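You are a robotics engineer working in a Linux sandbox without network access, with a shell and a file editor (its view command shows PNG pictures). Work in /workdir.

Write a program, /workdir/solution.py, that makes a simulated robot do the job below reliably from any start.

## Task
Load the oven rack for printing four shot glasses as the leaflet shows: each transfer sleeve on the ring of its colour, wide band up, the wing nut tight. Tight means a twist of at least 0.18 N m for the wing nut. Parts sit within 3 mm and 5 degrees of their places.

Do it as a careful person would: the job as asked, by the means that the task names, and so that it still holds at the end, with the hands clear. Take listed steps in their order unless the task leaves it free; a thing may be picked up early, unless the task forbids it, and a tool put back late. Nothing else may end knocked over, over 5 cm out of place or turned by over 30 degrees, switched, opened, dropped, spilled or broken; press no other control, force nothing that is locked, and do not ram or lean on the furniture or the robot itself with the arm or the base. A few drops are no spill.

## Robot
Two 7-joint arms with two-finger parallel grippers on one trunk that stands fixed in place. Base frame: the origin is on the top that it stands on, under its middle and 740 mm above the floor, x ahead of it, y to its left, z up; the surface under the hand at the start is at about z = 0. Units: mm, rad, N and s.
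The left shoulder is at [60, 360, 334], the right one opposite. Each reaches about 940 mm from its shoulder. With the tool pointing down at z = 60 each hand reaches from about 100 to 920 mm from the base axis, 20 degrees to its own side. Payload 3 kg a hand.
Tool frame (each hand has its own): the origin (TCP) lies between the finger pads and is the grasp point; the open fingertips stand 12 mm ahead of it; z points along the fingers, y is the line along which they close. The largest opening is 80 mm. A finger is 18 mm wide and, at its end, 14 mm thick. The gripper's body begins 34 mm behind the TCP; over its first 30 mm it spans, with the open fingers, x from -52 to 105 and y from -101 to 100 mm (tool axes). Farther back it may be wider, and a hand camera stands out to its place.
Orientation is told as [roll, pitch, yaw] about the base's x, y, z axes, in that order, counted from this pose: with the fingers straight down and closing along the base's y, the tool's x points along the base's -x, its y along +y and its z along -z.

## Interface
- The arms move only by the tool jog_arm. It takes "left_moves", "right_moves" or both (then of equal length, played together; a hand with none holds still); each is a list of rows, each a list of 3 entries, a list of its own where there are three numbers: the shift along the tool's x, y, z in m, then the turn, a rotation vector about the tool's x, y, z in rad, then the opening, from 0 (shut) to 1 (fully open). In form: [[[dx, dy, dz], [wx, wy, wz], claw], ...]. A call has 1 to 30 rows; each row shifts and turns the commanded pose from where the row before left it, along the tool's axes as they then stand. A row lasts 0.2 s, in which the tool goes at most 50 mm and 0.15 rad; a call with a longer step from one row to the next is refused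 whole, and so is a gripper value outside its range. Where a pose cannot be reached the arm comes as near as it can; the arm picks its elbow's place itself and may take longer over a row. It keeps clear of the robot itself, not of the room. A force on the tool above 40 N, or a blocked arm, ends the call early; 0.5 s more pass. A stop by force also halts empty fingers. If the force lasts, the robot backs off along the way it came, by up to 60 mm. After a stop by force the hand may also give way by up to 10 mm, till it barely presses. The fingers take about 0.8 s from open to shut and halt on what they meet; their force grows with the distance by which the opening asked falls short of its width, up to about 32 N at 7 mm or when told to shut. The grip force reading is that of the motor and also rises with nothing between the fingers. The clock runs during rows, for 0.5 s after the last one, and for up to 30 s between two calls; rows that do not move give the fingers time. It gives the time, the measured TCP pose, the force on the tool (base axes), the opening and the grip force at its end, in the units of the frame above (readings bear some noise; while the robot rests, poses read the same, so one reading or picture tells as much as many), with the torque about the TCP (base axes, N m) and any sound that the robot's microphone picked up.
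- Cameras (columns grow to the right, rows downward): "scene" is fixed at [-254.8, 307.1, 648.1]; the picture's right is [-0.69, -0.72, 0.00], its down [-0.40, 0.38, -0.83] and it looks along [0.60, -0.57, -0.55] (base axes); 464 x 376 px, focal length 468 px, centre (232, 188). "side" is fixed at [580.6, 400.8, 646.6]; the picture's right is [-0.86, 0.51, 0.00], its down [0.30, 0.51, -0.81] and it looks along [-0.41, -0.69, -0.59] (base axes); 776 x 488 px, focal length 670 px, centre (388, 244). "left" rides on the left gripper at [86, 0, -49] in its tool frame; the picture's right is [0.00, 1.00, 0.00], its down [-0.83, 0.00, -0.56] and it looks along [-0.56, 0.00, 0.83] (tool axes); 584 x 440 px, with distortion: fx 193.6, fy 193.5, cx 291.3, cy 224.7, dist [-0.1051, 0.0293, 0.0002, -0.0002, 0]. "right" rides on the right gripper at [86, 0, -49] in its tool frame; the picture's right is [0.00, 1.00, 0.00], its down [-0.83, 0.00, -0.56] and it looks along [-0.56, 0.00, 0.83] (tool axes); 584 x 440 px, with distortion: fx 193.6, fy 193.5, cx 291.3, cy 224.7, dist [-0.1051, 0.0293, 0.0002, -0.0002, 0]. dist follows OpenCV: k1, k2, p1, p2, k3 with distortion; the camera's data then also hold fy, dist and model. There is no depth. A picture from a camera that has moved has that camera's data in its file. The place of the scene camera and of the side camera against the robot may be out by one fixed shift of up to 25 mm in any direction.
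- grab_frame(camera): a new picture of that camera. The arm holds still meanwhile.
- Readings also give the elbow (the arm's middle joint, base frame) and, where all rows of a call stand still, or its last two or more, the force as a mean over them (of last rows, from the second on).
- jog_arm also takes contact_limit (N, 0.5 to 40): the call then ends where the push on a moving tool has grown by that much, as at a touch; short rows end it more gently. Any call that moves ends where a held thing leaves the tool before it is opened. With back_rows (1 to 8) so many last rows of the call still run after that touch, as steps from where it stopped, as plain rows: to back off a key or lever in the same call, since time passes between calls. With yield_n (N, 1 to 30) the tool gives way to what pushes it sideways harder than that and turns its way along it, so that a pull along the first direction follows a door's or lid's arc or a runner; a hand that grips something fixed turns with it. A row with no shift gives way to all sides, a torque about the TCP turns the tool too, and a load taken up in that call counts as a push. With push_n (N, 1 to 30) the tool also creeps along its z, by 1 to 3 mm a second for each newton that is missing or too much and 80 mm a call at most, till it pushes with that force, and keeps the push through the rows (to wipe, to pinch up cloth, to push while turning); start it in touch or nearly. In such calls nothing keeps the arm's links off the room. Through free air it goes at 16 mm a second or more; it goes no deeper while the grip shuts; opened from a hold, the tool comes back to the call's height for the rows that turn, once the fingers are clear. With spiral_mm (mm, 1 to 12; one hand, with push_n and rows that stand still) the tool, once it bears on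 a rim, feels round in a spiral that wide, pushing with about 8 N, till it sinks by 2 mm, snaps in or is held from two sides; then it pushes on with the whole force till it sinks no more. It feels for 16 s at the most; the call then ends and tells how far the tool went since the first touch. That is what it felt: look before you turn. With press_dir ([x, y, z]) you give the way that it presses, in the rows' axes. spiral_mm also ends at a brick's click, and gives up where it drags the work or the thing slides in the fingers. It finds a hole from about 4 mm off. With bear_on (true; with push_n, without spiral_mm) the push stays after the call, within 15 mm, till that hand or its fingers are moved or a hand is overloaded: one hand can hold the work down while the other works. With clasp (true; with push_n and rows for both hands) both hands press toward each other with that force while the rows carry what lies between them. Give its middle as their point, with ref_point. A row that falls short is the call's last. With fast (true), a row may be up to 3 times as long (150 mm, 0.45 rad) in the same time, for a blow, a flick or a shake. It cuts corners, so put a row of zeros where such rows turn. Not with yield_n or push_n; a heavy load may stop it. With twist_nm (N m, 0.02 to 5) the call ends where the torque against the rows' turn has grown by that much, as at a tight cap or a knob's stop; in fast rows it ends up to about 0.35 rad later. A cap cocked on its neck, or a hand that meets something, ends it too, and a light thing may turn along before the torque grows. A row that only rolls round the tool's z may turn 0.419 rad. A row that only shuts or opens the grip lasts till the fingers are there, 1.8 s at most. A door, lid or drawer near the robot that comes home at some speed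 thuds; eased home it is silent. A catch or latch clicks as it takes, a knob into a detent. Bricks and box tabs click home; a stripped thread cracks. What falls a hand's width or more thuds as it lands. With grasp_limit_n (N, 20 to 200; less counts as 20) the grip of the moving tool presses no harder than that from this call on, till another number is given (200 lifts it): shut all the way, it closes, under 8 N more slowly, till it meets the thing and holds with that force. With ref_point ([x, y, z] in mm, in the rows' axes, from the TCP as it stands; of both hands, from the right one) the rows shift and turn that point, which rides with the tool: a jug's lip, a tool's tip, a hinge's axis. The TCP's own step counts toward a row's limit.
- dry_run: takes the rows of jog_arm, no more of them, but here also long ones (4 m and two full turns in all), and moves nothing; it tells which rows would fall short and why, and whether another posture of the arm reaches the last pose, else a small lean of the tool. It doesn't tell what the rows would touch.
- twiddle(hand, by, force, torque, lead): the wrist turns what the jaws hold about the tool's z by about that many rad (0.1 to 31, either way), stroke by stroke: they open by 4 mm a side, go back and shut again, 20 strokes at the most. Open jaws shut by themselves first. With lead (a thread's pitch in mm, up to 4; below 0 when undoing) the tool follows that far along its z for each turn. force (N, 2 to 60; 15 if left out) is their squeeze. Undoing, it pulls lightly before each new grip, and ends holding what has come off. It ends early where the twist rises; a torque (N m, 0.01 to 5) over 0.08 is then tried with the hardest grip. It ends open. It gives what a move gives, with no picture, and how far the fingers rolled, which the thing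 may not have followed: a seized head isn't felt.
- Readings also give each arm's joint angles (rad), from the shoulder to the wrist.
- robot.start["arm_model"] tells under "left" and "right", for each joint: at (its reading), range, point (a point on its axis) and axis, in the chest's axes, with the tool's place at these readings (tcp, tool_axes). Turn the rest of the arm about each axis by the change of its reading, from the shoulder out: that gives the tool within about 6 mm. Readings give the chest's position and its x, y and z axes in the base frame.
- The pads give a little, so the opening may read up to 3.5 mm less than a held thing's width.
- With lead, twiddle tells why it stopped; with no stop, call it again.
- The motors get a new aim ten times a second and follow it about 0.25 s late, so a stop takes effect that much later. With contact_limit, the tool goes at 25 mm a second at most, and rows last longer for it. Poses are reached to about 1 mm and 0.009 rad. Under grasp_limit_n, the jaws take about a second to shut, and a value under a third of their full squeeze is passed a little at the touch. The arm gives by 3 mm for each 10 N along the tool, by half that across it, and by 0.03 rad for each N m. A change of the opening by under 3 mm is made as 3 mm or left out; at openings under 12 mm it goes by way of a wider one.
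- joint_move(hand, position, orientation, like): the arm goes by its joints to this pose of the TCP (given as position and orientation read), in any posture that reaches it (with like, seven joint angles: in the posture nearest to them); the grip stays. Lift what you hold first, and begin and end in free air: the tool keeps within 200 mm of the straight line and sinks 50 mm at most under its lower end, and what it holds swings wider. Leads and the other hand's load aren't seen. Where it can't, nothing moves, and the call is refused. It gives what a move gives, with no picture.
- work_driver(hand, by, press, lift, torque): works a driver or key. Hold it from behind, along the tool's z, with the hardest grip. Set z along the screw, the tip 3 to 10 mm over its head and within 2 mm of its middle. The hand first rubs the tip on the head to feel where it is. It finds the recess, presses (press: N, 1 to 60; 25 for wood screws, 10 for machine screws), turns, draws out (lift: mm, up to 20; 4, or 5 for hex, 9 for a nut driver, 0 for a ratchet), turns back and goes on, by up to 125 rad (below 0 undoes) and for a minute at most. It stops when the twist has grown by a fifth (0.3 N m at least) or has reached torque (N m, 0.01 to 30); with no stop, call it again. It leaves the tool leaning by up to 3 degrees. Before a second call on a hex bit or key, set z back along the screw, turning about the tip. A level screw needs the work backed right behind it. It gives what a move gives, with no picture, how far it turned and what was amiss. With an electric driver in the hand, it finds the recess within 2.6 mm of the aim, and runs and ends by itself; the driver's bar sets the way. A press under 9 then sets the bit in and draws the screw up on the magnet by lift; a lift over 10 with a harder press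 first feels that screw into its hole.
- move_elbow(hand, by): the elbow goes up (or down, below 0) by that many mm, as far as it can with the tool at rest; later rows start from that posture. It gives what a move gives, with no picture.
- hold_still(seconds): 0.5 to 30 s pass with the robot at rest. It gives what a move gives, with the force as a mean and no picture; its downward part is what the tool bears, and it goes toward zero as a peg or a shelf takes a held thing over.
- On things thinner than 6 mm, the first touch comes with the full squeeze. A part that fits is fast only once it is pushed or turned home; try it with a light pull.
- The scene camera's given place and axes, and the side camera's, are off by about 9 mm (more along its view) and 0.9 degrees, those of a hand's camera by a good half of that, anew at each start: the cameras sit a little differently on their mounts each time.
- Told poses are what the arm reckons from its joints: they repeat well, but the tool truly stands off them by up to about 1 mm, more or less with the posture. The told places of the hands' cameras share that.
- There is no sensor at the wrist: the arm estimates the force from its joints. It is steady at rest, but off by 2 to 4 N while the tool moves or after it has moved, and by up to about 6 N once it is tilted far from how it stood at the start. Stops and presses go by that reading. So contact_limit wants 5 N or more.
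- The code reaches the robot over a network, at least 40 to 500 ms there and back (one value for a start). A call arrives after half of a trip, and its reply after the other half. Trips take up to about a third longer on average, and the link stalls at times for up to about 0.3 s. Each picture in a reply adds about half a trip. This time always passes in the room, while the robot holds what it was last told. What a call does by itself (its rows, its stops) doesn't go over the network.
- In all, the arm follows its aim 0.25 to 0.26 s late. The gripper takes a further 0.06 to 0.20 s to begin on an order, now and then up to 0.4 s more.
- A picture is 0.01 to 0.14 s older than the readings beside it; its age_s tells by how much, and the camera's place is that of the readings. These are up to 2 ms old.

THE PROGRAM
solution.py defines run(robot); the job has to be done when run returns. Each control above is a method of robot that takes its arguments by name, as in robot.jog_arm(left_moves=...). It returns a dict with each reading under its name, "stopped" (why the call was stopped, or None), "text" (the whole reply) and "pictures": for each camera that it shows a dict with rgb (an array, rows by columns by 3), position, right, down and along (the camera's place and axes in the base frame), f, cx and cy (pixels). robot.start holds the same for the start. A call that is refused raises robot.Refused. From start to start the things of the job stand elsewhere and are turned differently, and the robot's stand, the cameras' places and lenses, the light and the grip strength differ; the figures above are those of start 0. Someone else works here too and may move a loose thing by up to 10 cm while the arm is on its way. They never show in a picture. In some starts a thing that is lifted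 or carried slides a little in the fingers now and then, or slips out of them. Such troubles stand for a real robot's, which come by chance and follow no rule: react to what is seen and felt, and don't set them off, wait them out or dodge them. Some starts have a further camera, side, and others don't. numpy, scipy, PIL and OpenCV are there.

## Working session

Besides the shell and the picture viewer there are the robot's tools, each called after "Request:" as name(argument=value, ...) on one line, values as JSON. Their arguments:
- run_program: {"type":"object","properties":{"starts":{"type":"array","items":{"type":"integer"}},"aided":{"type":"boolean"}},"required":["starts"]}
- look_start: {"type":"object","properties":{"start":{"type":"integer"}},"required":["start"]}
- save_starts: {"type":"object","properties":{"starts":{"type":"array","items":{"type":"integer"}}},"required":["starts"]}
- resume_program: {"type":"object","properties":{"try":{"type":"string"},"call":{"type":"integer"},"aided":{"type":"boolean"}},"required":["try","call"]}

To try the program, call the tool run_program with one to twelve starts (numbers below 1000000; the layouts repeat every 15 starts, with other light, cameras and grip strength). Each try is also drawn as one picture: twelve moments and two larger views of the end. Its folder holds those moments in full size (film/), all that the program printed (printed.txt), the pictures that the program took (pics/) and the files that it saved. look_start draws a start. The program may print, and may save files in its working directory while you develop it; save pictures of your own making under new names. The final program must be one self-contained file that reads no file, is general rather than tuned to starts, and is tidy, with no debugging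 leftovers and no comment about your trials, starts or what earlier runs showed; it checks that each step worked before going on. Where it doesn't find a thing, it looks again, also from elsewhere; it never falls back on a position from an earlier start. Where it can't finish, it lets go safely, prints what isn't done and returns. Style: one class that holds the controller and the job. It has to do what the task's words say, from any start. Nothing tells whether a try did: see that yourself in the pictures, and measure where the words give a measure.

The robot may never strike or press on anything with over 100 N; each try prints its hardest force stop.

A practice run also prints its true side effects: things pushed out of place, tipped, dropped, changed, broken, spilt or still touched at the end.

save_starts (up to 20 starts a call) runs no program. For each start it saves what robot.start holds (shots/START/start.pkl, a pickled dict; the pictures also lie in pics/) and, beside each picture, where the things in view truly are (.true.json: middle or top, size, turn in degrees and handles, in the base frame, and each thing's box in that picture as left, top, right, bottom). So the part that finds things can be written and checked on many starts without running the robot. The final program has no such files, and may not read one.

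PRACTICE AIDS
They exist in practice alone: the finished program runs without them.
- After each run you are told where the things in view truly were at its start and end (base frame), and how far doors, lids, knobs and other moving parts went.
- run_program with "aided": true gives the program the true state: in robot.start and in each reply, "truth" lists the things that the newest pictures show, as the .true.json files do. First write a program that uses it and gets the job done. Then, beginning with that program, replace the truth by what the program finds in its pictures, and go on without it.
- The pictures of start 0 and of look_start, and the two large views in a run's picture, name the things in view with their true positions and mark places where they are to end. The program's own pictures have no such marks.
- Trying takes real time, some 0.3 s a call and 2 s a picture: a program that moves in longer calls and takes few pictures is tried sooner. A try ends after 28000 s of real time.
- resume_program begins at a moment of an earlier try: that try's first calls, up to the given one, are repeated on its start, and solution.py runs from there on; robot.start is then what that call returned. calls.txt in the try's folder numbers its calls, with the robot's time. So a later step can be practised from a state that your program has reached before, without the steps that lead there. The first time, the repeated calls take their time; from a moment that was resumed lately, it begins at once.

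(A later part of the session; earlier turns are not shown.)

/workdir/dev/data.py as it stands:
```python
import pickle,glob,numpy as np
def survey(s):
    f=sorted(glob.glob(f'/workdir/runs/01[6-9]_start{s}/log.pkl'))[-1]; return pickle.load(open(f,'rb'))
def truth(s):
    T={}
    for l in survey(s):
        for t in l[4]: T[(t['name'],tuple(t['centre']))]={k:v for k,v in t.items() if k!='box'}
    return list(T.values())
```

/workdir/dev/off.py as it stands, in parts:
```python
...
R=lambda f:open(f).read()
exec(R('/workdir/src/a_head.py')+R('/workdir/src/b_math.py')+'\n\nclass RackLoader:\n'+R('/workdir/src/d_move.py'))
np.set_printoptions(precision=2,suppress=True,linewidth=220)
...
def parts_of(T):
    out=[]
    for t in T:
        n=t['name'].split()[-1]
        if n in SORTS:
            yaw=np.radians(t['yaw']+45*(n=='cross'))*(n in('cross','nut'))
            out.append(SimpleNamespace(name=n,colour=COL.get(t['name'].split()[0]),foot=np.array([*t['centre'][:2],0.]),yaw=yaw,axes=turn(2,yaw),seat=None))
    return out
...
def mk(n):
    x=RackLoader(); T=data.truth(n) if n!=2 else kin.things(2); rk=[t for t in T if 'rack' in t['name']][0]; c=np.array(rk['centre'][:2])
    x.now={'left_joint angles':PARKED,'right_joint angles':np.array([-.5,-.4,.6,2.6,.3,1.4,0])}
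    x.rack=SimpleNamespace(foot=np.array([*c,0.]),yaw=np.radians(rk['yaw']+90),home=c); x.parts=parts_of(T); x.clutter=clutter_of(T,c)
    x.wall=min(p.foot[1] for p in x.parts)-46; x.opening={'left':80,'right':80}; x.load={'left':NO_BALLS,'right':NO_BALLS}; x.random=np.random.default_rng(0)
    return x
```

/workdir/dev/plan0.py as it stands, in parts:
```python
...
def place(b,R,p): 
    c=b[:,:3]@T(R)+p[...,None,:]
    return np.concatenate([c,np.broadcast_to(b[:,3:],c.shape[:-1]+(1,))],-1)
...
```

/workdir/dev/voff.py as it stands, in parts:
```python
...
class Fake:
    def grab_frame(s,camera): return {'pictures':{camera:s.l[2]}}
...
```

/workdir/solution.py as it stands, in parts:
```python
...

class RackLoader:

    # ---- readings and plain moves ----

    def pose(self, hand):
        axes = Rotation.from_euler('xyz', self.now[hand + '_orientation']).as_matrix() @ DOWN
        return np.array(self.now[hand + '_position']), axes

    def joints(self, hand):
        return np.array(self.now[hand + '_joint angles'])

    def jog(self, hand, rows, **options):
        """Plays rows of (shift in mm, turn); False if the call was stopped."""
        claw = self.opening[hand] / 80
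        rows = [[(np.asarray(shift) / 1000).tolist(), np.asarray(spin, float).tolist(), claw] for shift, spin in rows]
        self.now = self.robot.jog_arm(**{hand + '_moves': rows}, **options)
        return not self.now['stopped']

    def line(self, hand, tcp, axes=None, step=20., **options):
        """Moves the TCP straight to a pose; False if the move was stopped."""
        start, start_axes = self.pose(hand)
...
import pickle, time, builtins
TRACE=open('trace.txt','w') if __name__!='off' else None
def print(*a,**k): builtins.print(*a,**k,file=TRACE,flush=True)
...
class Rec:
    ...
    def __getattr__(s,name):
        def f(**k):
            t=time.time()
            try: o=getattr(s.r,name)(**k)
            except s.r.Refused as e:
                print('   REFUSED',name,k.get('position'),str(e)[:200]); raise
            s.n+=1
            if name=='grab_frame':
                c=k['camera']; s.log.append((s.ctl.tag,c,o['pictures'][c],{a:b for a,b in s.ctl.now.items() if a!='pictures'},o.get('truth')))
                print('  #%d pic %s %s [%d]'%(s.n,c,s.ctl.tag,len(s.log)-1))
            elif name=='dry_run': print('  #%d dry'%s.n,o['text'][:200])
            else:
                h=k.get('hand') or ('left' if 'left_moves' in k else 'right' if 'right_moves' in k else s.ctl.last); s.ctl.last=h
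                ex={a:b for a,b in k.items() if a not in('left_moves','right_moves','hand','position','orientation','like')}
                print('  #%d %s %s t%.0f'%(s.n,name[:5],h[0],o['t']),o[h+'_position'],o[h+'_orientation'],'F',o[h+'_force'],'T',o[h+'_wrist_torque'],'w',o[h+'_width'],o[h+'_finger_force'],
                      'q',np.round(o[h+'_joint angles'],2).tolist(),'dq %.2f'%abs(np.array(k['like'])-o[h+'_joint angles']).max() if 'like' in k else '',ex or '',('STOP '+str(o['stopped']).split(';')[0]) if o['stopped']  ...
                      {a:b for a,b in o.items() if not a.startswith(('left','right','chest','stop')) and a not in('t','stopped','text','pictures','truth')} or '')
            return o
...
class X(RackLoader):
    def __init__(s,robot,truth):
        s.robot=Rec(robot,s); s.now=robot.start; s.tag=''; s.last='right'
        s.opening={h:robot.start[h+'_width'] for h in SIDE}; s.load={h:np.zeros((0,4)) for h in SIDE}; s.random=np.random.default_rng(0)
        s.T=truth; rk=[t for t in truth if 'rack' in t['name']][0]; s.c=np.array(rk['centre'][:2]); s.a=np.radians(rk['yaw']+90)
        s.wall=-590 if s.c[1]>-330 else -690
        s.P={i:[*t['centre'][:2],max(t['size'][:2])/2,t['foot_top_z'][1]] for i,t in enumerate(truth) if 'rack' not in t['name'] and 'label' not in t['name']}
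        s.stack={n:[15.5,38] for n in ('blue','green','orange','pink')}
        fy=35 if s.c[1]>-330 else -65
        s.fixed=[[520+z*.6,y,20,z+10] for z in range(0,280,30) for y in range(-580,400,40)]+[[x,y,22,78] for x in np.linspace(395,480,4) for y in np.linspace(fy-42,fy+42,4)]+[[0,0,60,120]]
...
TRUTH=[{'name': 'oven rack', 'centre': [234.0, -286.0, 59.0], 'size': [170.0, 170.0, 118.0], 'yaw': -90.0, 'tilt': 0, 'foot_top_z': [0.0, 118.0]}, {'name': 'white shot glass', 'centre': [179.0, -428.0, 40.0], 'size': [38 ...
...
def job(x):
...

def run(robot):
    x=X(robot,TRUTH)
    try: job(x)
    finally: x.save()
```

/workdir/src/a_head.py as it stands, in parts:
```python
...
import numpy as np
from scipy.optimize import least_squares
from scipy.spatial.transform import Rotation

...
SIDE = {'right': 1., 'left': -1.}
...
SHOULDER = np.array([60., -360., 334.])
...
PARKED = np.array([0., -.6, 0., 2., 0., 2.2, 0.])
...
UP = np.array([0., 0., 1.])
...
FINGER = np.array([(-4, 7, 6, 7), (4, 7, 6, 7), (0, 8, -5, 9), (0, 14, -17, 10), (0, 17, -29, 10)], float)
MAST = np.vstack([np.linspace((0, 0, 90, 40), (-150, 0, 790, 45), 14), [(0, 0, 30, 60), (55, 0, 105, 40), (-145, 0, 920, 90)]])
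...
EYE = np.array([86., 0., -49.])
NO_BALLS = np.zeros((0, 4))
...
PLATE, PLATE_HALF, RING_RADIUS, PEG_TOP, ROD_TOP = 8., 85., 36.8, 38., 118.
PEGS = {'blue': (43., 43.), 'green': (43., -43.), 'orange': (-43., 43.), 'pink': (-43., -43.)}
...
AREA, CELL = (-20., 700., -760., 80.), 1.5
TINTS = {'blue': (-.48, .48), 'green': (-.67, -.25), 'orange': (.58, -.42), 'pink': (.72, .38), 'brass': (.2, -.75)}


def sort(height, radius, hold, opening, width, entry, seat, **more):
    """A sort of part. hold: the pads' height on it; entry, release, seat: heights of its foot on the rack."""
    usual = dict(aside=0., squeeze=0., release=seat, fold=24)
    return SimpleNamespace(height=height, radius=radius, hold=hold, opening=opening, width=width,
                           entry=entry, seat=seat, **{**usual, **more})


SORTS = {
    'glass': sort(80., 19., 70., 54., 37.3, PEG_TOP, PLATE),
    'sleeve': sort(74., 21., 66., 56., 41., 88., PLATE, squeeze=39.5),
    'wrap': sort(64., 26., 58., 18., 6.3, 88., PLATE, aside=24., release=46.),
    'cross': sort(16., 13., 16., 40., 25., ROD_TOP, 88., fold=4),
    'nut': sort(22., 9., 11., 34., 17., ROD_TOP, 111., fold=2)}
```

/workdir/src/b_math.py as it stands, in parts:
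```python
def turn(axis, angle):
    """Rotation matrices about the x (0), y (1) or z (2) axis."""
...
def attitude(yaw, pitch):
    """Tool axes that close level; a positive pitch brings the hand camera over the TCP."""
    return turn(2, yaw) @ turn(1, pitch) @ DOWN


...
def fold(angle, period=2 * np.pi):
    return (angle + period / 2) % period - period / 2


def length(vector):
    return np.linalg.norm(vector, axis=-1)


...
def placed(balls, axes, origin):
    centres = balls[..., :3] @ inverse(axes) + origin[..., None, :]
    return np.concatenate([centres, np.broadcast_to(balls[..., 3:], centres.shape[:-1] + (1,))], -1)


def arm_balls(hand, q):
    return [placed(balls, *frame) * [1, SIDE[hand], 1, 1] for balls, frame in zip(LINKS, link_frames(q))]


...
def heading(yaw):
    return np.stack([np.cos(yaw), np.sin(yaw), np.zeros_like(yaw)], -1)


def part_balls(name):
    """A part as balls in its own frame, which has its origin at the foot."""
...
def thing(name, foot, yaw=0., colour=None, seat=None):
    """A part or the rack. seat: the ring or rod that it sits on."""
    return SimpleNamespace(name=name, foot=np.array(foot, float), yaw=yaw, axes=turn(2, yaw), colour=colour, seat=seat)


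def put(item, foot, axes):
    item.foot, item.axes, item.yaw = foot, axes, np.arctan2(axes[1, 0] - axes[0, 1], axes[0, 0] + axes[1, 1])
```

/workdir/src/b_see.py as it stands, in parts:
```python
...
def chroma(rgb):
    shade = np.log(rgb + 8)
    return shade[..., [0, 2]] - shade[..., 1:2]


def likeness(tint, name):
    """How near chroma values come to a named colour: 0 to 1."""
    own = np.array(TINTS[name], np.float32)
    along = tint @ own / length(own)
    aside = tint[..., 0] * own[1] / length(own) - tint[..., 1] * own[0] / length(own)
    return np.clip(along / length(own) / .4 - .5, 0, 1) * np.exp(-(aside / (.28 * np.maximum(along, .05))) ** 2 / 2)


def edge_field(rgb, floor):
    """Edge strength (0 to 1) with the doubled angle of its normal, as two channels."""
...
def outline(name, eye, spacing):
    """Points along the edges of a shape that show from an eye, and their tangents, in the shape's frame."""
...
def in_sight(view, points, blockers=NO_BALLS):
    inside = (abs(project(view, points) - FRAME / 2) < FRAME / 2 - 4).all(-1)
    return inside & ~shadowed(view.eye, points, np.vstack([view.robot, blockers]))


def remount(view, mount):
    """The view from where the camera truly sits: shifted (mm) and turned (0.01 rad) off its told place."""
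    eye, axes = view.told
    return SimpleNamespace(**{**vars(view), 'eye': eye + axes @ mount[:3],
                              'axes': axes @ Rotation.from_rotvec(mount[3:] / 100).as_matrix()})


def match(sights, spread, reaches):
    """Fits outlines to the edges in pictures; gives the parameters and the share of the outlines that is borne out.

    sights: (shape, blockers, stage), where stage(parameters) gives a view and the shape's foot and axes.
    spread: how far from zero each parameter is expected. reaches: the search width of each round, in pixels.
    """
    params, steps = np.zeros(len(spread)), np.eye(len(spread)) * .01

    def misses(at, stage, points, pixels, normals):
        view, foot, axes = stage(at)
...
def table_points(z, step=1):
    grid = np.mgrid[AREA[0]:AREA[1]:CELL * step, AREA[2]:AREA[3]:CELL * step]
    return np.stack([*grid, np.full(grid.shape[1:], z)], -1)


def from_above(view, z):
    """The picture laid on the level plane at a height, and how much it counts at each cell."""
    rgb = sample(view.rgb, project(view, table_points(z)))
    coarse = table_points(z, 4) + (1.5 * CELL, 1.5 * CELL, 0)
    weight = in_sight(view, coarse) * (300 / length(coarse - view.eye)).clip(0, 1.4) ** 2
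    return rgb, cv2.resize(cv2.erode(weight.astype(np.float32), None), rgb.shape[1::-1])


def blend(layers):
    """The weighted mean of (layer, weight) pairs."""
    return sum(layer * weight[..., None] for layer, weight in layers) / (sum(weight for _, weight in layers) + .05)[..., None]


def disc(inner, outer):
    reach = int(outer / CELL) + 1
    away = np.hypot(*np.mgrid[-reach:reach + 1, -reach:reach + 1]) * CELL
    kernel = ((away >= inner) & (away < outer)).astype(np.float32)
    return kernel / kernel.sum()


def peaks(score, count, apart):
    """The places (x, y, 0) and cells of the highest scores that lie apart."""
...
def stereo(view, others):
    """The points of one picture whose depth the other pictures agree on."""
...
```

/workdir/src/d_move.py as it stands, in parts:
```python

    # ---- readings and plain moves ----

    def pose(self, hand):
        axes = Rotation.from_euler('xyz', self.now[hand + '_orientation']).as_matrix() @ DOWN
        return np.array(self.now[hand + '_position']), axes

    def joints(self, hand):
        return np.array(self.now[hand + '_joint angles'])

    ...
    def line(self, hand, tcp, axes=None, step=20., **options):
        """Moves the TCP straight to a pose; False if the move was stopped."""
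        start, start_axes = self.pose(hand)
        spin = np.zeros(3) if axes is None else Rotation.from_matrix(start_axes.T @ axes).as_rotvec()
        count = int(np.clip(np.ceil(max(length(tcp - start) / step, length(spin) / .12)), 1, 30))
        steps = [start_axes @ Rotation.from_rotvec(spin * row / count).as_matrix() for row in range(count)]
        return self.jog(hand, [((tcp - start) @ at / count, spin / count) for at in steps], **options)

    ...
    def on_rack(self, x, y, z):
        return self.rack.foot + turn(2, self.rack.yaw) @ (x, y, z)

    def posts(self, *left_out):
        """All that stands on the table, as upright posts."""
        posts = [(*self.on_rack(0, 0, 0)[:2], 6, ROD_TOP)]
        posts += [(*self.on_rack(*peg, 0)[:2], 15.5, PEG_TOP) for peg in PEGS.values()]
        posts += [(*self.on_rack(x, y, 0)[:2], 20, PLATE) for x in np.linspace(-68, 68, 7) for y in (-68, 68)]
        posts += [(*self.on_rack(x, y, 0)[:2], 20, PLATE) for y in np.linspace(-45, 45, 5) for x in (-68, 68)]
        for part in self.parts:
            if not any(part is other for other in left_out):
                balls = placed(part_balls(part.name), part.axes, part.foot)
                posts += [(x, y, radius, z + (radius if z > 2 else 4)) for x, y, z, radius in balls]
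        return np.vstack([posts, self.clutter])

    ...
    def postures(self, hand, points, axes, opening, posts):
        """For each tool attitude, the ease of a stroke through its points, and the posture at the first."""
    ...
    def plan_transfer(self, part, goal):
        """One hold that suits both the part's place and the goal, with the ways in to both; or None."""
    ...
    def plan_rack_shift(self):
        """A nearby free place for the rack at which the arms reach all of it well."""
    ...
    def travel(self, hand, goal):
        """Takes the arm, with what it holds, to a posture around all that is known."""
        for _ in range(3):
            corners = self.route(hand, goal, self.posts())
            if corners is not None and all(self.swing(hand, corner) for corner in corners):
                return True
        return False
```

```bash
cd /workdir; cat > src/c_see.py <<'E'

    # ---- seeing ----

    def look(self):
        """A picture from the right hand's camera, with all that is needed to measure in it."""
        picture = self.robot.grab_frame(camera='right')['pictures']['right']
        rgb = cv2.GaussianBlur(picture['rgb'].astype(np.float32), (0, 0), .6)
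        shade = np.log(rgb + 20)
        tcp, axes = self.pose('right')
        finger = FINGER + [0, self.now['right_width'] / 2, 0, 1.5]
        robot = [placed(np.vstack([finger, finger * [1, -1, 1, 1]]), axes, tcp), MAST]
        robot += arm_balls('right', self.joints('right'))[:3] + arm_balls('left', self.joints('left'))
        told = Rotation.from_matrix(np.stack([picture[key] for key in ('right', 'down', 'along')], 1)).as_matrix()
        view = SimpleNamespace(
            rgb=rgb, told=(picture['position'], told), focal=(picture['f'], picture['fy']), dist=picture['dist'],
            centre=(picture['cx'] - .5, picture['cy'] - .5), robot=np.vstack(robot), tcp=tcp, tool=axes,
            floor=np.median(length(shade[2:] - shade[:-2])), grey=np.median(rgb[::4, ::4]),
            white=np.median(chroma(rgb[::4, ::4]), (0, 1)))
        return remount(view, self.mount)

    def views_from(self, stations, origin=(0, 0)):
        """Pictures from those stations (x, y, z, yaw, pitch in degrees) that the hand can get to."""
        views = []
        for x, y, z, yaw, pitch in stations:
            axes = attitude(np.radians(yaw + np.array([0, -12, 12])), np.radians(pitch))
            points = ((x + origin[0], y + origin[1], z) - axes @ EYE)[:, None]
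            ease, q = self.postures('right', points, axes, self.opening['right'], self.posts())
            if ease.max() > .3 and self.travel('right', q[(ease - [0, .2, .2]).argmax()]):
                views.append(self.look())
        return views

    def blockers(self, *left_out):
        """The balls of all known parts that may hide something."""
        return np.vstack([NO_BALLS] + [placed(part_balls(part.name), part.axes, part.foot) for part in self.parts
                                       if not any(part is other for other in left_out)])

    def refit(self, item, views, reaches=(4, 2.5, 1.5), rise=.001):
        """A copy of a standing thing, moved to where the pictures show it, with the quality of the fit."""
        def stage(view):
            return lambda p: (view, item.foot + p[:3], turn(2, p[3] / 50) @ item.axes)

        blockers, found = self.blockers(item), copy(item)
        views = sorted((view for view in views if in_sight(view, item.foot[None] + 10 * UP)[0]),
                       key=lambda view: length(view.eye - item.foot))[:8] or views[:1]
        spread = (8, 8, rise, 8 if item.name in ('rack', 'cross', 'nut') else .001)
        fitted, found.quality = match([(item.name, blockers, stage(view)) for view in views], spread, reaches)
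        put(found, *stage(None)(fitted)[1:])
        return found

    def spot_rack(self, views):
        """Where the four coloured rings most likely lie."""
        layers = [from_above(view, PLATE) for view in views]
        tint = blend([(chroma(rgb) - view.white, weight) for view, (rgb, weight) in zip(views, layers)])
        rings = {}
        for colour in PEGS:
            like = likeness(tint, colour).astype(np.float32)
            rings[colour] = cv2.filter2D(like, -1, disc(24, 36)) - cv2.filter2D(like, -1, disc(39, 47))
        best = (-1, None)
        for yaw in np.radians(np.arange(0, 360, 2)):
            scores = np.array([np.roll(rings[colour], -np.rint(turn(2, yaw)[:2, :2] @ peg / CELL).astype(int), (0, 1))
                               for colour, peg in PEGS.items()])
            score = scores.mean(0) + scores.min(0)
            if score.max() > best[0]:
                best = score.max(), thing('rack', next(peaks(score, 1, 0))[0], fold(yaw))
        return best[1]

    def calibrate(self, rack, views):
        """Fits the rack and the camera's seat on the hand together; False if the rings are not borne out."""
        def stage(view):
            return lambda p: (remount(view, mount + p[3:]), rack.foot + (*p[:2], 0), turn(2, rack.yaw + p[2] / 100))

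        mount, rack = self.mount, copy(rack)
        blockers = self.blockers() if self.rack is None else NO_BALLS
        fitted, quality = match([('rack', blockers, stage(view)) for view in views],
                                [30] * 3 + [10] * 3 + [2] * 3, (8, 6, 4, 3, 2, 1.5, 1.5))
        if quality > .45:
            put(rack, *stage(views[0])(fitted)[1:])
            self.mount = mount + fitted[3:]
            self.move_rack(rack)
            views[:] = [remount(view, self.mount) for view in views]
        return quality > .45

    def move_rack(self, rack):
        """Takes over a new place of the rack, for all that sits on it too."""
        for part in self.parts:
            if part.seat:
                change = rack.axes @ self.rack.axes.T
                put(part, rack.foot + change @ (part.foot - self.rack.foot), change @ part.axes)
        self.rack = rack

    def spot_parts(self, views, name, count):
        """Up to so many parts of a sort that stand on the table: by rim and colour, then by their whole outline."""
        layers = [from_above(view, {'cross': 2., 'nut': 12.}.get(name, SORTS[name].height)) for view in views]
        field = blend([(edge_field(rgb, .6 * view.floor), weight) for view, (rgb, weight) in zip(views, layers)])
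        inside = cv2.filter2D(blend([(np.dstack([chroma(rgb) - view.white, rgb.mean(2) / view.grey]), weight)
                                     for view, (rgb, weight) in zip(views, layers)]).astype(np.float32),
                              -1, disc(0, .8 * SORTS[name].radius))
        tint, grey = inside[..., :2], inside[..., 2]
        colours = np.array([likeness(tint, colour) for colour in PEGS])
        suits = {'glass': (grey > .6) & (length(tint) < .25), 'sleeve': colours.max(0) > .3,
                 'nut': likeness(tint, 'brass') > .3}.get(name, (grey < .75) & (length(tint) < .3))
        yaws, scores = np.arange(0, 2 * np.pi / SORTS[name].fold, .08) if name in ('cross', 'nut') else [0.], []
        for yaw in yaws:
            points, tangents = (at @ turn(2, yaw).T for at in outline(name, UP * 1e3 + 1e-3, 5e-4))
            kernel, angle = np.zeros((101, 101, 2), np.float32), 2 * np.arctan2(tangents[:, 1], tangents[:, 0])
            np.add.at(kernel, tuple(np.rint(points[:, :2] / CELL + 50).astype(int).T), -heading(angle)[:, :2] / len(angle))
            scores.append(sum(cv2.filter2D(field[..., k], -1, kernel[..., k]) for k in (0, 1)))
        score, turned = np.max(scores, 0) * (suits & (self.off_rack(table_points(0)) > 5)), np.argmax(scores, 0)
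        found = [self.refit(thing(name, foot, yaws[turned[cell]], name == 'sleeve' and list(PEGS)[colours[:, cell[0], cell[1]].argmax()]), views)
                 for foot, cell in peaks(score, count + 3, 25) if score[cell] > .2]
        kept = []
        for part in sorted(found, key=lambda part: -part.quality):
            if part.quality > .44 and all(length(part.foot - other.foot) > 25 and (not part.colour or part.colour != other.colour)
                                          for other in kept):
                kept.append(part)
        return kept[:count]

    def off_rack(self, points):
        return (abs((points - self.rack.foot) @ self.rack.axes)[..., :2] - PLATE_HALF).max(-1)

    def find_wall(self, views):
        """The first long line on the table beyond the rack and the parts, else a line just beyond them."""
        outermost = min(item.foot[1] for item in self.parts + [self.rack])
        field = blend([(edge_field(rgb, .6 * view.floor), weight)
                       for view in views for rgb, weight in [from_above(view, 0)]])
        places = table_points(0)
        lines = cv2.blur(-field[abs(places[:, 0, 0] - 300) < 220, :, 0].mean(0)[None], (3, 1))[0]
        lines[places[0, :, 1] > outermost - 25] = 0
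        return places[0, lines.argmax(), 1] + 3 if lines.max() > .4 else outermost - 45

    def map_clutter(self, views):
        """Upright posts that cover all else that stands on the table."""
        clouds = [stereo(view, sorted(views, key=lambda other: length(other.eye - view.eye)
                                      + 200 * length(other.axes[:, 2] - view.axes[:, 2]))[1:5]) for view in views]
        sure = [cloud[cKDTree(np.vstack(clouds[:k] + clouds[k + 1:])).query(cloud, 4)[0][:, -1] < 7]
                for k, cloud in enumerate(clouds)]
        points = np.vstack(sure)
        points = points[(points[:, 2] > 12) & (self.off_rack(points) > 14) & (points[:, 1] > self.wall + 25)
                        & (length(points[:, :2] - SHOULDER[:2]) > 130) & (length(points[:, :2] + SHOULDER[:2] * (-1, 1)) > 130)]
        known = self.blockers()
        points = points[(length(points[:, None, :2] - known[:, :2]) - known[:, 3]).min(1, initial=99) > 13]
        points, posts = points[np.argsort(-points[:, 2])], []
        while len(points):
            x, y, z = points[0]
            radius = 6 + z / 16
            posts.append((x, y, radius, z + 3))
            points = points[length(points[:, :2] - (x, y)) > 1.4 * radius]
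        return np.reshape(posts, (-1, 4))

    def survey(self):
        """Finds the rack, the loose parts and all that is in the way, from as many sides as it takes."""
        self.parts = [part for part in self.parts if part.seat]
        self.clutter, views = np.vstack([self.clutter, UNSEEN]), self.views_from(HIGH_STATIONS)
        if not self.calibrate(self.spot_rack(views), views):
            views += self.views_from(SPARE_STATIONS)
            if not self.calibrate(self.spot_rack(views), views):
                raise Unfinished('the rack is not to be seen')
        high = len(views)
        views += self.views_from(RACK_STATIONS, self.rack.foot)
        self.calibrate(self.rack, views)
        for spare in (SPARE_STATIONS, ()):
            self.parts = [part for part in self.parts if part.seat]
            for name in ('sleeve', 'wrap', 'cross', 'nut', 'glass'):
                self.parts += self.spot_parts(views, name, self.missing(name)) if self.missing(name) else []
            if not any(map(self.missing, SORTS)):
                break
            views += self.views_from(spare)
        for part in self.parts:
            if not part.seat:
                found = self.refit(part, views, (2, 1.5))
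                put(part, found.foot, found.axes)
        self.wall = self.find_wall(views)
        self.clutter = self.map_clutter(views[:high])

    def missing(self, name):
        return len(self.seats(name)) - sum(part.name == name for part in self.parts)
E
cat > src/e_job.py <<'E'

    # ---- the job ----

    def seats(self, name):
        """The places of a sort on the rack, the nearest to the arm first."""
        if name in ('cross', 'nut'):
            return ['rod']
        return sorted(PEGS, key=lambda colour: length((self.on_rack(*PEGS[colour], 0) - SHOULDER)[:2]))

    def run(self):
        for hand in SIDE:
            tcp = self.pose(hand)[0]
            self.line(hand, np.array([*tcp[:2], max(tcp[2], 380)]))
        self.travel('left', PARKED)
        self.survey()
E
python - <<'E'
s=open('src/a_head.py').read()
s=s.replace("from scipy.optimize import least_squares\n","from scipy.spatial import cKDTree\n")
s=s.replace("'brass': (.2, -.75)}\n","""'brass': (.25, -.8)}

# Places of the hand camera (x, y, z) with the hand's yaw and pitch in degrees; those for the rack count from it.
HIGH_STATIONS = [(330, -430, 450, 0, 5), (270, -340, 450, 0, 8), (330, -250, 450, 0, 5), (290, -110, 450, 0, 10),
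                 (240, -160, 420, 50, 34), (290, -290, 420, 0, 34), (390, -370, 420, 0, 32), (280, -450, 420, -35, 34)]
RACK_STATIONS = [(30, -40, 260, -45, 40), (90, 0, 250, 0, 52), (10, 0, 230, 0, 30), (30, 50, 260, 55, 40)]
SPARE_STATIONS = [(230, -480, 300, 0, 34), (390, -480, 300, 0, 34), (420, -340, 300, 0, 34), (400, -200, 300, 0, 34),
                  (230, -170, 300, 45, 34)]
UNSEEN = np.array([(x, y, 50, 110 if x < 600 else 290) for x in range(180, 720, 90) for y in range(-640, 100, 90)], float)
""")
s=s.replace("'sleeve': sort(74., 21.,","'sleeve': sort(74., 20.5,")
s+='''

class Unfinished(Exception):
    """The job cannot go on."""
'''
open('src/a_head.py','w').write(s)
s=open('src/d_move.py').read()
s=s.replace('''    # ---- readings and plain moves ----
''','''    # ---- readings and plain moves ----
''').replace('''        """All that stands on the table, as upright posts."""
''','''        """All that stands on the table, as upright posts."""
        if self.rack is None:
            return self.clutter
''')
open('src/d_move.py','w').write(s)
open('src/c_init.py','w').write('''

class RackLoader:
    """The controller and the job."""

    def __init__(self, robot):
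        self.robot, self.now = robot, robot.start
        self.opening = {hand: 80. for hand in SIDE}
        self.load = {hand: NO_BALLS for hand in SIDE}
        self.random = np.random.default_rng(0)
        self.mount = np.zeros(6)
        self.rack, self.parts, self.clutter, self.wall = None, [], UNSEEN, -570.
''')
open('src/f_tail.py','w').write('''

def run(robot):
    RackLoader(robot).run()
''')
E
cat > dev/hook.py <<'E'


# ---------- development hook ----------
import pickle, time, builtins, traceback, copy as _copy
np.set_printoptions(precision=2, suppress=True, linewidth=240)
_T = open('trace.txt', 'w')
def say(*a): builtins.print(*a, file=_T, flush=True)
def _brief(o):
    if isinstance(o, SimpleNamespace):
        if hasattr(o, 'rgb'): return 'view'
        if hasattr(o, 'name'): return '<%s%s %s y%.0f%s%s%s>' % (o.name, ':' + o.colour if getattr(o, 'colour', 0) else '', o.foot, np.degrees(o.yaw), ' tilt%.1f' % np.degrees(np.arccos(min(o.axes[2, 2], 1))) if o.axes[2, 2] < .99999 else '', ' q%.2f' % o.quality if hasattr(o, 'quality') else '', ' @' + o.seat if o.seat else '')
        return '{' + ' '.join('%s=%s' % (k, _brief(v)) for k, v in vars(o).items() if k not in ('q',)) + '}'
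    if isinstance(o, (list, tuple)): return '[' + ' '.join(map(_brief, o)) + ']' if len(o) < 6 else '[%d]' % len(o)
    if isinstance(o, np.ndarray): return str(o) if o.size < 10 and o.ndim < 2 else 'arr%s' % (o.shape,)
    if isinstance(o, (float, np.floating)): return '%.2f' % o
    return str(o)
class Rec:
    def __init__(s, r): s.r = r; s.Refused = r.Refused; s.start = r.start; s.n = 0; s.log = []; s.last = 'right'; s.seen = {}; s.truth = []; s.sounds = []
    def __getattr__(s, name):
        def f(**k):
            try: o = getattr(s.r, name)(**k)
            except s.r.Refused as e:
                say('      REFUSED', name, k.get('position'), str(e)[:160]); raise
            s.n += 1
            if name == 'grab_frame':
                c = s.ctl; s.truth = o.get('truth') or []
                s.log.append(dict(n=s.n, picture=o['pictures'][k['camera']], now={a: b for a, b in c.now.items() if a != 'pictures'}, truth=s.truth, stack=list(STACK),
                                  state=_copy.deepcopy({a: b for a, b in vars(c).items() if a not in ('robot', 'now')})))
                say('      #%d pic [%d]' % (s.n, len(s.log) - 1))
                for t in s.truth:
                    old = s.seen.setdefault(t['name'], [])
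                    if not any(length(np.subtract(t['centre'], p[0])) < 1.8 and abs(t['tilt'] - p[1]) < 2 for p in old):
                        if len(s.log) > 8: say('        TRUTH', t['name'], t['centre'], 'yaw', t['yaw'], 'tilt', t['tilt'], t['foot_top_z'])
                        old.append((t['centre'], t['tilt']))
            else:
                h = k.get('hand') or ('left' if 'left_moves' in k else 'right' if 'right_moves' in k else s.last); s.last = h
                ex = {a: b for a, b in k.items() if a not in ('left_moves', 'right_moves', 'hand', 'position', 'orientation', 'like')}
                more = {a: b for a, b in o.items() if not a.startswith(('left', 'right', 'chest', 'stop')) and a not in ('t', 'stopped', 'text', 'pictures', 'truth')}
                say('      #%d %s %s t%.0f' % (s.n, name[:5], h[0], o['t']), o[h + '_position'], np.degrees(o[h + '_orientation']).round().astype(int).tolist(), 'F', o[h + '_force'], 'Tz', o[h + '_wrist_torque'][2], 'w', o[h + '_width'], o[h + '_finger_force'],
                    *(['q', np.round(o[h + '_joint angles'], 1).tolist()] if 'like' in k else []), ex or '', ('STOP ' + str(o['stopped'])[:150]) if o['stopped'] else '', more or '')
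            return o
        return f
STACK = []
def _wrap(name, fn):
    def g(self, *a, **k):
        if name in LOUD: say('%s> %s %s' % (' ' * len(STACK), name, ' '.join(map(_brief, a))))
        STACK.append(name); t = time.time()
        try: r = fn(self, *a, **k)
        finally: STACK.pop()
        if not (name == 'refit' and ('survey' in STACK or 'unchanged' in STACK)): say('%s< %s %s = %s%s' % (' ' * len(STACK), name, '' if name in LOUD else ' '.join(map(_brief, a)), _brief(r), ' (%.0fs)' % (time.time() - t) if time.time() - t > 3 else ''))
        return r
    return g
MUTE = set('pose joints jog line grip on_rack posts room_gap arm_ease postures strokes travel_ease route swing travel look blockers off_rack missing seats move_rack goal run tool_for stroke_points carry_to hangs twist'.split())
LOUD = set('survey transfer fetch seat_part tighten shift_rack relay set_down inspect load'.split())
for _n, _f in list(vars(RackLoader).items()):
    if callable(_f) and not _n.startswith('_') and _n not in MUTE: setattr(RackLoader, _n, _wrap(_n, _f))
def run(robot):
    rec = Rec(robot); x = rec.ctl = RackLoader(rec); t = time.time()
    try: x.run()
    except Exception: say(traceback.format_exc()); raise
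    finally:
        say('END real %.0f s, robot %.0f s, %d calls, %d pics' % (time.time() - t, x.now['t'], rec.n, len(rec.log)))
        pickle.dump(rec.log, open('log.pkl', 'wb')); pickle.dump({a: b for a, b in vars(x).items() if a not in ('robot', 'now')}, open('state.pkl', 'wb'))
E
cat > dev/build.py <<'E'
import sys
R=lambda f:open('/workdir/src/'+f).read()
def source(): return ''.join(map(R,['a_head.py','b_math.py','b_see.py','c_init.py','d_move.py','c_see.py','e_job.py','f_tail.py']))
if __name__=='__main__':
    s=source()
    if 'final' not in sys.argv: s+=open('/workdir/dev/hook.py').read()
    compile(s,'solution.py','exec'); open('/workdir/solution.py','w').write(s); print(len(s.split('\n')),'lines')
E
python dev/build.py
```

```text
955 lines
```

Request:
run_program(starts=[0,11], aided=true)

```text
start 0: the program ran to its end; ended at 20 s after 23 calls; force stops 0; side effects: none; picture: runs/019_start0/film.png
truly, at the start (base frame, mm): oven rack middle [234.0, -286.0, 59.0], turned -90.0 degrees; white shot glass middle [179.0, -428.0, 40.0], turned -70.0 degrees; sunrise transfer sleeve middle [370.0, -455.0, 37.0], turned -89.0 degrees; silicone wrap middle [223.0, -147.0, 32.0], turned -76.0 degrees; white shot glass middle [292.0, -414.0, 40.0], turned -76.0 degrees; flower transfer sleeve middle [160.0, -494.0, 37.0], turned -84.0 degrees; silicone wrap middle [106.0, -93.0, 32.0], turned -85.0 degrees; white shot glass middle [446.0, -367.0, 40.0], turned -96.0 degrees; mountain transfer sleeve middle [464.0, -524.0, 37.0], turned -86.0 degrees; silicone wrap middle [299.0, -148.0, 32.0], turned -80.0 degrees; white shot glass middle [371.0, -392.0, 40.0], turned -81.0 degrees; wave transfer sleeve middle [302.0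, -522.0, 37.0], turned -15.0 degrees; silicone wrap middle [275.0, -54.0, 32.0], turned -96.0 degrees; hold-down cross middle [456.0, -108.0, 8.0], turned -102.0 degrees; wing nut middle [369.0, -242.0, 11.0], turned -18.0 degrees; shipping label middle [412.0, 35.0, 75.0], turned -90.0 degrees
truly, at the end (base frame, mm): oven rack middle [234.0, -286.0, 59.0], turned -90.0 degrees; white shot glass middle [179.0, -428.0, 40.0], turned -70.0 degrees; sunrise transfer sleeve middle [370.0, -455.0, 37.0], turned -89.0 degrees; silicone wrap middle [223.0, -147.0, 32.0], turned -76.0 degrees; white shot glass middle [292.0, -414.0, 40.0], turned -76.0 degrees; flower transfer sleeve middle [160.0, -494.0, 37.0], turned -84.0 degrees; silicone wrap middle [106.0, -93.0, 32.0], turned -85.0 degrees; white shot glass middle [446.0, -367.0, 40.0], turned -96.0 degrees; mountain transfer sleeve middle [464.0, -524.0, 37.0], turned -86.0 degrees; silicone wrap middle [299.0, -148.0, 32.0], turned -80.0 degrees; white shot glass middle [371.0, -392.0, 40.0], turned -81.0 degrees; wave transfer sleeve middle [302.0, -522.0, 37.0], turned -15.0 degrees; silicone wrap middle [275.0, -54.0, 32.0], turned -96.0 degrees; hold-down cross middle [456.0, -108.0, 8.0], turned -102.0 degrees; wing nut middle [369.0, -242.0, 11.0], turned -18.0 degrees; shipping label middle [412.0, 35.0, 75.0], turned -90.0 degrees

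start 11: the program ran to its end; ended at 24 s after 21 calls; force stops 0; side effects: none; picture: runs/019_start11/film.png
truly, at the start (base frame, mm): oven rack middle [293.0, -384.0, 59.0], turned -89.0 degrees; white shot glass middle [130.0, -490.0, 40.0], turned -101.0 degrees; sunrise transfer sleeve middle [366.0, -599.0, 37.0], turned -89.0 degrees; silicone wrap middle [150.0, -267.0, 32.0], turned -106.0 degrees; white shot glass middle [248.0, -513.0, 40.0], turned -80.0 degrees; silicone wrap middle [234.0, -191.0, 32.0], turned -78.0 degrees; white shot glass middle [341.0, -525.0, 40.0], turned -89.0 degrees; mountain transfer sleeve middle [443.0, -622.0, 37.0], turned -67.0 degrees; silicone wrap middle [305.0, -248.0, 32.0], turned -90.0 degrees; white shot glass middle [430.0, -510.0, 40.0], turned -112.0 degrees; wave transfer sleeve middle [291.0, -603.0, 37.0], turned -37.0 degrees; silicone wrap middle [322.0, -174.0, 32.0], turned -85.0 degrees; hold-down cross middle [424.0, -225.0, 8.0], turned -87.0 degrees; wing nut middle [443.0, -449.0, 11.0], turned -36.0 degrees; leaflet middle [585.0, -441.0, 139.0], turned -90.0 degrees; shipping label middle [412.0, -65.0, 75.0], turned -90.0 degrees
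truly, at the end (base frame, mm): oven rack middle [293.0, -384.0, 59.0], turned -89.0 degrees; white shot glass middle [130.0, -490.0, 40.0], turned -101.0 degrees; sunrise transfer sleeve middle [366.0, -599.0, 37.0], turned -89.0 degrees; silicone wrap middle [150.0, -267.0, 32.0], turned -106.0 degrees; white shot glass middle [248.0, -513.0, 40.0], turned -80.0 degrees; flower transfer sleeve middle [100.0, -583.0, 37.0], turned -84.0 degrees; silicone wrap middle [234.0, -191.0, 32.0], turned -78.0 degrees; white shot glass middle [341.0, -525.0, 40.0], turned -89.0 degrees; mountain transfer sleeve middle [443.0, -622.0, 37.0], turned -67.0 degrees; silicone wrap middle [305.0, -248.0, 32.0], turned -90.0 degrees; white shot glass middle [430.0, -510.0, 40.0], turned -112.0 degrees; wave transfer sleeve middle [291.0, -603.0, 37.0], turned -37.0 degrees; silicone wrap middle [322.0, -174.0, 32.0], turned -85.0 degrees; hold-down cross middle [424.0, -225.0, 8.0], turned -87.0 degrees; wing nut middle [443.0, -449.0, 11.0], turned -36.0 degrees; shipping label middle [412.0, -65.0, 75.0], turned -90.0 degrees
```

```bash
cd /workdir; cut -c1-250 runs/019_start0/trace.txt; grep -v '#' runs/019_start11/trace.txt | cut -c1-250
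```

```text
      #1 jog_a r t1 [352.3, -460.6, 380.6] [0, 0, 0] F [0.5, 0.5, -0.3] Tz -0.08 w 79.9 0.0   
      #2 jog_a l t2 [610.1, -4.2, 379.9] [0, 0, 0] F [0.5, -1.6, 0.6] Tz -0.02 w 79.9 0.1   
      #3 joint l t5 [301.5, 360.0, 563.8] [0, 26, 0] F [2.4, 0.0, -1.6] Tz 0.06 w 79.9 0.1 q [0.0, -0.6, -0.0, 2.0, -0.0, 2.2, 0.0]   
> survey 
      #4 joint r t6 [411.7, -429.7, 393.5] [0, 5, 0] F [0.9, 0.7, 0.0] Tz 0.06 w 79.9 0.1 q [-0.3, -0.6, 0.1, 2.5, 0.0, 1.3, -0.2]   
      #5 pic [0]
      #6 joint r t7 [348.1, -340.1, 389.9] [0, 8, 0] F [1.1, 0.3, 0.2] Tz 0.09 w 79.9 0.1 q [-0.2, -0.8, 0.2, 2.6, 0.2, 1.5, -0.1]   
      #7 pic [1]
      #8 joint r t8 [411.8, -249.9, 393.8] [0, 5, 0] F [0.0, -0.5, 0.4] Tz 0.04 w 79.9 0.1 q [-0.1, -0.6, 0.3, 2.4, 0.2, 1.4, 0.1]   
      #9 pic [2]
      #10 joint r t10 [366.2, -109.2, 386.6] [0, 10, 0] F [-0.1, 0.5, -0.1] Tz -0.01 w 79.9 0.1 q [-0.1, -0.5, 0.6, 2.3, 0.4, 1.4, 0.4]   
      #11 pic [3]
      #12 joint r t12 [267.7, -126.5, 331.1] [0, 34, 50] F [0.3, 0.8, -0.1] Tz 0.04 w 79.9 0.0 q [0.1, -0.4, 0.7, 2.4, 0.1, 1.7, -0.2]   
      #13 pic [4]
      #14 joint r t13 [334.0, -290.9, 331.1] [0, 34, 0] F [0.6, 1.4, -0.1] Tz 0.01 w 79.9 0.0 q [-0.3, -0.5, 0.4, 2.5, 0.2, 1.7, -0.0]   
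      #15 pic [5]
      #16 joint r t15 [437.3, -370.5, 332.8] [0, 32, 0] F [1.6, 1.6, -1.3] Tz 0.16 w 79.9 0.0 q [-0.7, -0.2, 0.6, 2.2, 0.1, 1.7, -0.1]   
      #17 pic [6]
 < views_from [8] = [7] (10s)
 < spot_rack [7] = <rack [ 241. -280.    0.] y0>
 < calibrate <rack [ 241. -280.    0.] y0> [7] = True
      #18 joint r t17 [288.0, -350.9, 167.0] [0, 40, -45] F [0.4, 1.7, 0.4] Tz 0.25 w 79.9 0.1 q [-1.1, -0.5, 1.0, 2.8, 0.7, 1.4, 0.0]   
      #19 pic [7]
      #20 joint r t19 [294.2, -285.7, 145.1] [0, 30, 1] F [0.5, 2.1, -0.6] Tz 0.1 w 79.9 0.0 q [-0.8, -0.5, 1.1, 2.8, 0.6, 1.2, -0.2]   
      #21 pic [8]
      #22 joint r t20 [283.6, -208.0, 167.6] [0, 40, 55] F [-0.6, 1.8, -0.7] Tz 0.02 w 79.9 0.0 q [-0.6, -0.4, 1.3, 2.7, 0.2, 1.3, -0.5]   
      #23 pic [9]
 < views_from [[30 -40 260 -45 40] [90 0 250 0 52] [10 0 230 0 30] [30 50 260 55 40]] [ 234.   -286.06    0.  ] = [view view view] (5s)
 < calibrate <rack [ 234.   -286.06    0.  ] y-0> [10] = True
 < spot_parts [10] sleeve 4 = [<sleeve:orange [ 368.85 -454.9    -0.  ] y0 q0.67> <sleeve:blue [ 300.56 -522.14   -0.  ] y0 q0.65> <sleeve:green [ 463.8  -524.18   -0.  ] y0 q0.64> <sleeve:pink [ 158.65 -494.14   -0.  ] y-0 q0.61>]
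 < spot_parts [10] wrap 4 = [<wrap [105.14 -93.95   0.  ] y-0 q0.74> <wrap [274.07 -54.53  -0.  ] y0 q0.72> <wrap [ 222.79 -147.55   -0.  ] y0 q0.72> <wrap [ 298.18 -148.54    0.  ] y-0 q0.71>]
 < spot_parts [10] cross 1 = [<cross [ 455.34 -108.84   -0.  ] y33 q0.89>]
 < spot_parts [10] nut 1 = [<nut [ 367.22 -243.03   -0.  ] y161 q0.72>]
 < spot_parts [10] glass 4 = [<glass [ 178.34 -428.78   -0.  ] y-0 q0.75> <glass [ 370.37 -392.24   -0.  ] y0 q0.74> <glass [ 290.49 -413.88   -0.  ] y-0 q0.73> <glass [ 444.94 -367.92   -0.  ] y-0 q0.73>]
 < find_wall [10] = -581.50
 < map_clutter [7] = arr(374, 4) (14s)
< survey  = None (37s)
END real 39 s, robot 20 s, 23 calls, 10 pics
> survey 
 < views_from [8] = [7] (12s)
 < spot_rack [7] = <rack [ 287.5 -383.5    0. ] y0>
 < calibrate <rack [ 287.5 -383.5    0. ] y0> [7] = True
 < views_from [[30 -40 260 -45 40] [90 0 250 0 52] [10 0 230 0 30] [30 50 260 55 40]] [ 293.57 -385.01    0.  ] = [view view] (4s)
 < calibrate <rack [ 293.57 -385.01    0.  ] y1> [9] = True
 < spot_parts [9] sleeve 4 = [<sleeve:green [ 443.04 -623.08   -0.  ] y0 q0.70> <sleeve:blue [ 291.01 -603.68   -0.  ] y-0 q0.69> <sleeve:pink [ 100.37 -583.73   -0.  ] y0 q0.68> <sleeve:orange [ 367.15 -600.17   -0.  ] y-0 q0.65>]
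 < spot_parts [9] wrap 4 = [<wrap [ 234.95 -192.04    0.  ] y0 q0.77> <wrap [ 150.2  -267.74   -0.  ] y0 q0.76> <wrap [ 305.29 -248.65    0.  ] y-0 q0.68> <wrap [ 322.24 -174.93    0.  ] y-0 q0.63>]
 < spot_parts [9] cross 1 = [<cross [ 424.19 -225.7    -0.  ] y48 q0.86>]
 < spot_parts [9] nut 1 = [<nut [ 442.78 -448.49   -0.  ] y144 q0.63>]
 < spot_parts [9] glass 4 = [<glass [ 248.56 -513.88   -0.  ] y-0 q0.78> <glass [ 430.16 -510.57   -0.  ] y-0 q0.76> <glass [ 341.49 -525.08   -0.  ] y0 q0.72> <glass [ 130.85 -490.22   -0.  ] y-0 q0.68>]
 < find_wall [9] = -682.00
 < map_clutter [7] = arr(477, 4) (14s)
< survey  = None (36s)
END real 39 s, robot 23 s, 21 calls, 9 pics
```

```bash
cd /workdir/dev; sed -i "s#^exec(R.*#import build; exec(build.source())#; s/x=RackLoader(); /x=RackLoader.__new__(RackLoader); /; s/x.wall=min(p.foot\[1\] for p in x.parts)-46/x.wall=-583 if c[1]>-330 else -682/; s/seat=None))/seat=None))/; s/home=c); /home=c,axes=turn(2,np.radians(rk['yaw']+90))); /" off.py; cat > feas.py <<'E'
from off import *
def show(h): return 'NONE' if h is None else '%.2f(p%.0f %.1f/%.1f)'%(h.ease,np.degrees(h.pitch),h.pick.ease,h.place.ease)
for n in map(int,sys.argv[2:]):
    x=mk(n); t0=time.time(); to=x.plan_rack_shift() if sys.argv[1]=='1' else None; out=[]
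    if to is not None: x.rack.foot[:2]=to
    pegs=x.seats('glass')
    print('START',n,'shift',None if to is None else to-x.rack.home,'near r %.0f'%length(x.on_rack(*PEGS[pegs[0]],0)[:2]-SHOULDER[:2]),'rL %.0f'%length(x.rack.foot[:2]-[60,360]),end=' ')
    for name in SORTS:
        left=x.seats(name)
        while left:
            best=None
            for c in left:
                goal=thing(name,x.on_rack(*PEGS.get(c,(0,0)),SORTS[name].seat),x.rack.yaw+np.pi/4*(name=='cross'),seat=c)
                p=max([p for p in x.parts if p.name==name and not p.seat and p.colour in(None,c)],key=lambda p:length(p.foot[:2]-SHOULDER[:2]))
                h=x.plan_transfer(p,goal); e=h.ease if h else -1
                if best is None or e>best[0]: best=e,c,p,goal,h
                if e>.5 or name!='sleeve': break
            e,c,p,goal,h=best; left.remove(c)
            if e<.45: print(name,c,show(h),end='; ')
            if h: x.now['right_joint angles']=h.place.q
            p.foot,p.yaw,p.seat=goal.foot,goal.yaw,c; p.axes=turn(2,p.yaw)
    print('   %.0f s'%(time.time()-t0),flush=True)
E
(python feas.py 0 0 1 2 3 4 5 6 7 > ../tmp/a.txt &  python feas.py 0 8 9 10 11 12 13 14 > ../tmp/b.txt; wait); cat ../tmp/a.txt ../tmp/b.txt
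```

```text
START 8 shift None near r 139 rL 767 glass orange 0.30(p50 0.4/0.6); sleeve pink 0.35(p42 1.0/0.4); sleeve orange NONE;    12 s
START 9 shift None near r 147 rL 767 glass pink 0.43(p34 1.4/0.4); sleeve orange 0.11(p42 1.4/0.2);    10 s
START 10 shift None near r 156 rL 779 sleeve orange 0.24(p42 1.4/0.3);    7 sTraceback (most recent call last):
  File "/workdir/dev/feas.py", line 4, in <module>
    x=mk(n); t0=time.time(); to=x.plan_rack_shift() if sys.argv[1]=='1' else None; out=[]
  File "/workdir/dev/off.py", line 24, in mk
    x=RackLoader.__new__(RackLoader); T=data.truth(n) if n!=2 else kin.things(2); rk=[t for t in T if 'rack' in t['name']][0]; c=np.array(rk['centre'][:2])
                                        ~~~~~~~~~~^^^
  File "/workdir/dev/data.py", line 7, in truth
    for t in l[4]: T[(t['name'],tuple(t['centre']))]={k:v for k,v in t.items() if k!='box'}
             ~^^^
KeyError: 4
Traceback (most recent call last):
  File "/workdir/dev/feas.py", line 4, in <module>
    x=mk(n); t0=time.time(); to=x.plan_rack_shift() if sys.argv[1]=='1' else None; out=[]
  File "/workdir/dev/off.py", line 24, in mk
    x=RackLoader.__new__(RackLoader); T=data.truth(n) if n!=2 else kin.things(2); rk=[t for t in T if 'rack' in t['name']][0]; c=np.array(rk['centre'][:2])
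                                        ~~~~~~~~~~^^^
  File "/workdir/dev/data.py", line 7, in truth
    for t in l[4]: T[(t['name'],tuple(t['centre']))]={k:v for k,v in t.items() if k!='box'}
             ~^^^
KeyError: 4
```

```bash
cd /workdir/dev; sed -i 's/01\[6-9\]/01[6-8]/' data.py; (python feas.py 0 0 1 2 3 4 5 > ../tmp/a.txt &  python feas.py 0 6 7 11 12 13 14 > ../tmp/b.txt; wait); cat ../tmp/a.txt ../tmp/b.txt
```

```text
START 0 shift None near r 135 rL 669 glass pink 0.40(p58 1.3/0.6); sleeve pink NONE;    7 s
START 1 shift None near r 191 rL 792 sleeve pink 0.32(p26 0.4/0.5); nut rod 0.41(p26 0.5/1.4);    7 s
START 2 shift None near r 139 rL 671 glass pink 0.42(p50 0.8/0.5); sleeve pink NONE;    8 s
START 3 shift None near r 158 rL 783 glass orange 0.31(p50 0.4/0.8); sleeve orange 0.23(p42 1.4/0.3);    10 s
START 4 shift None near r 168 rL 788 sleeve orange 0.43(p42 1.4/0.5);    9 s
START 5 shift None near r 145 rL 772 glass orange 0.34(p50 0.5/0.7); sleeve orange 0.06(p42 0.6/0.1);    9 s
START 6 shift None near r 130 rL 777 glass orange -0.04(p50 0.8/0.1); sleeve orange NONE; wrap orange 0.34(p50 0.6/0.5);    11 s
START 7 shift None near r 160 rL 680 sleeve pink NONE;    6 s
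START 11 shift None near r 190 rL 780 sleeve pink 0.04(p42 0.1/0.9);    7 s
START 12 shift None near r 158 rL 789 sleeve pink 0.34(p34 0.3/0.6); sleeve orange 0.25(p42 1.3/0.3);    10 s
START 13 shift None near r 166 rL 780 sleeve orange 0.39(p42 1.4/0.4); sleeve pink 0.12(p42 0.2/0.7);    11 s
START 14 shift None near r 151 rL 765 sleeve orange 0.15(p42 1.4/0.2);    9 s
```

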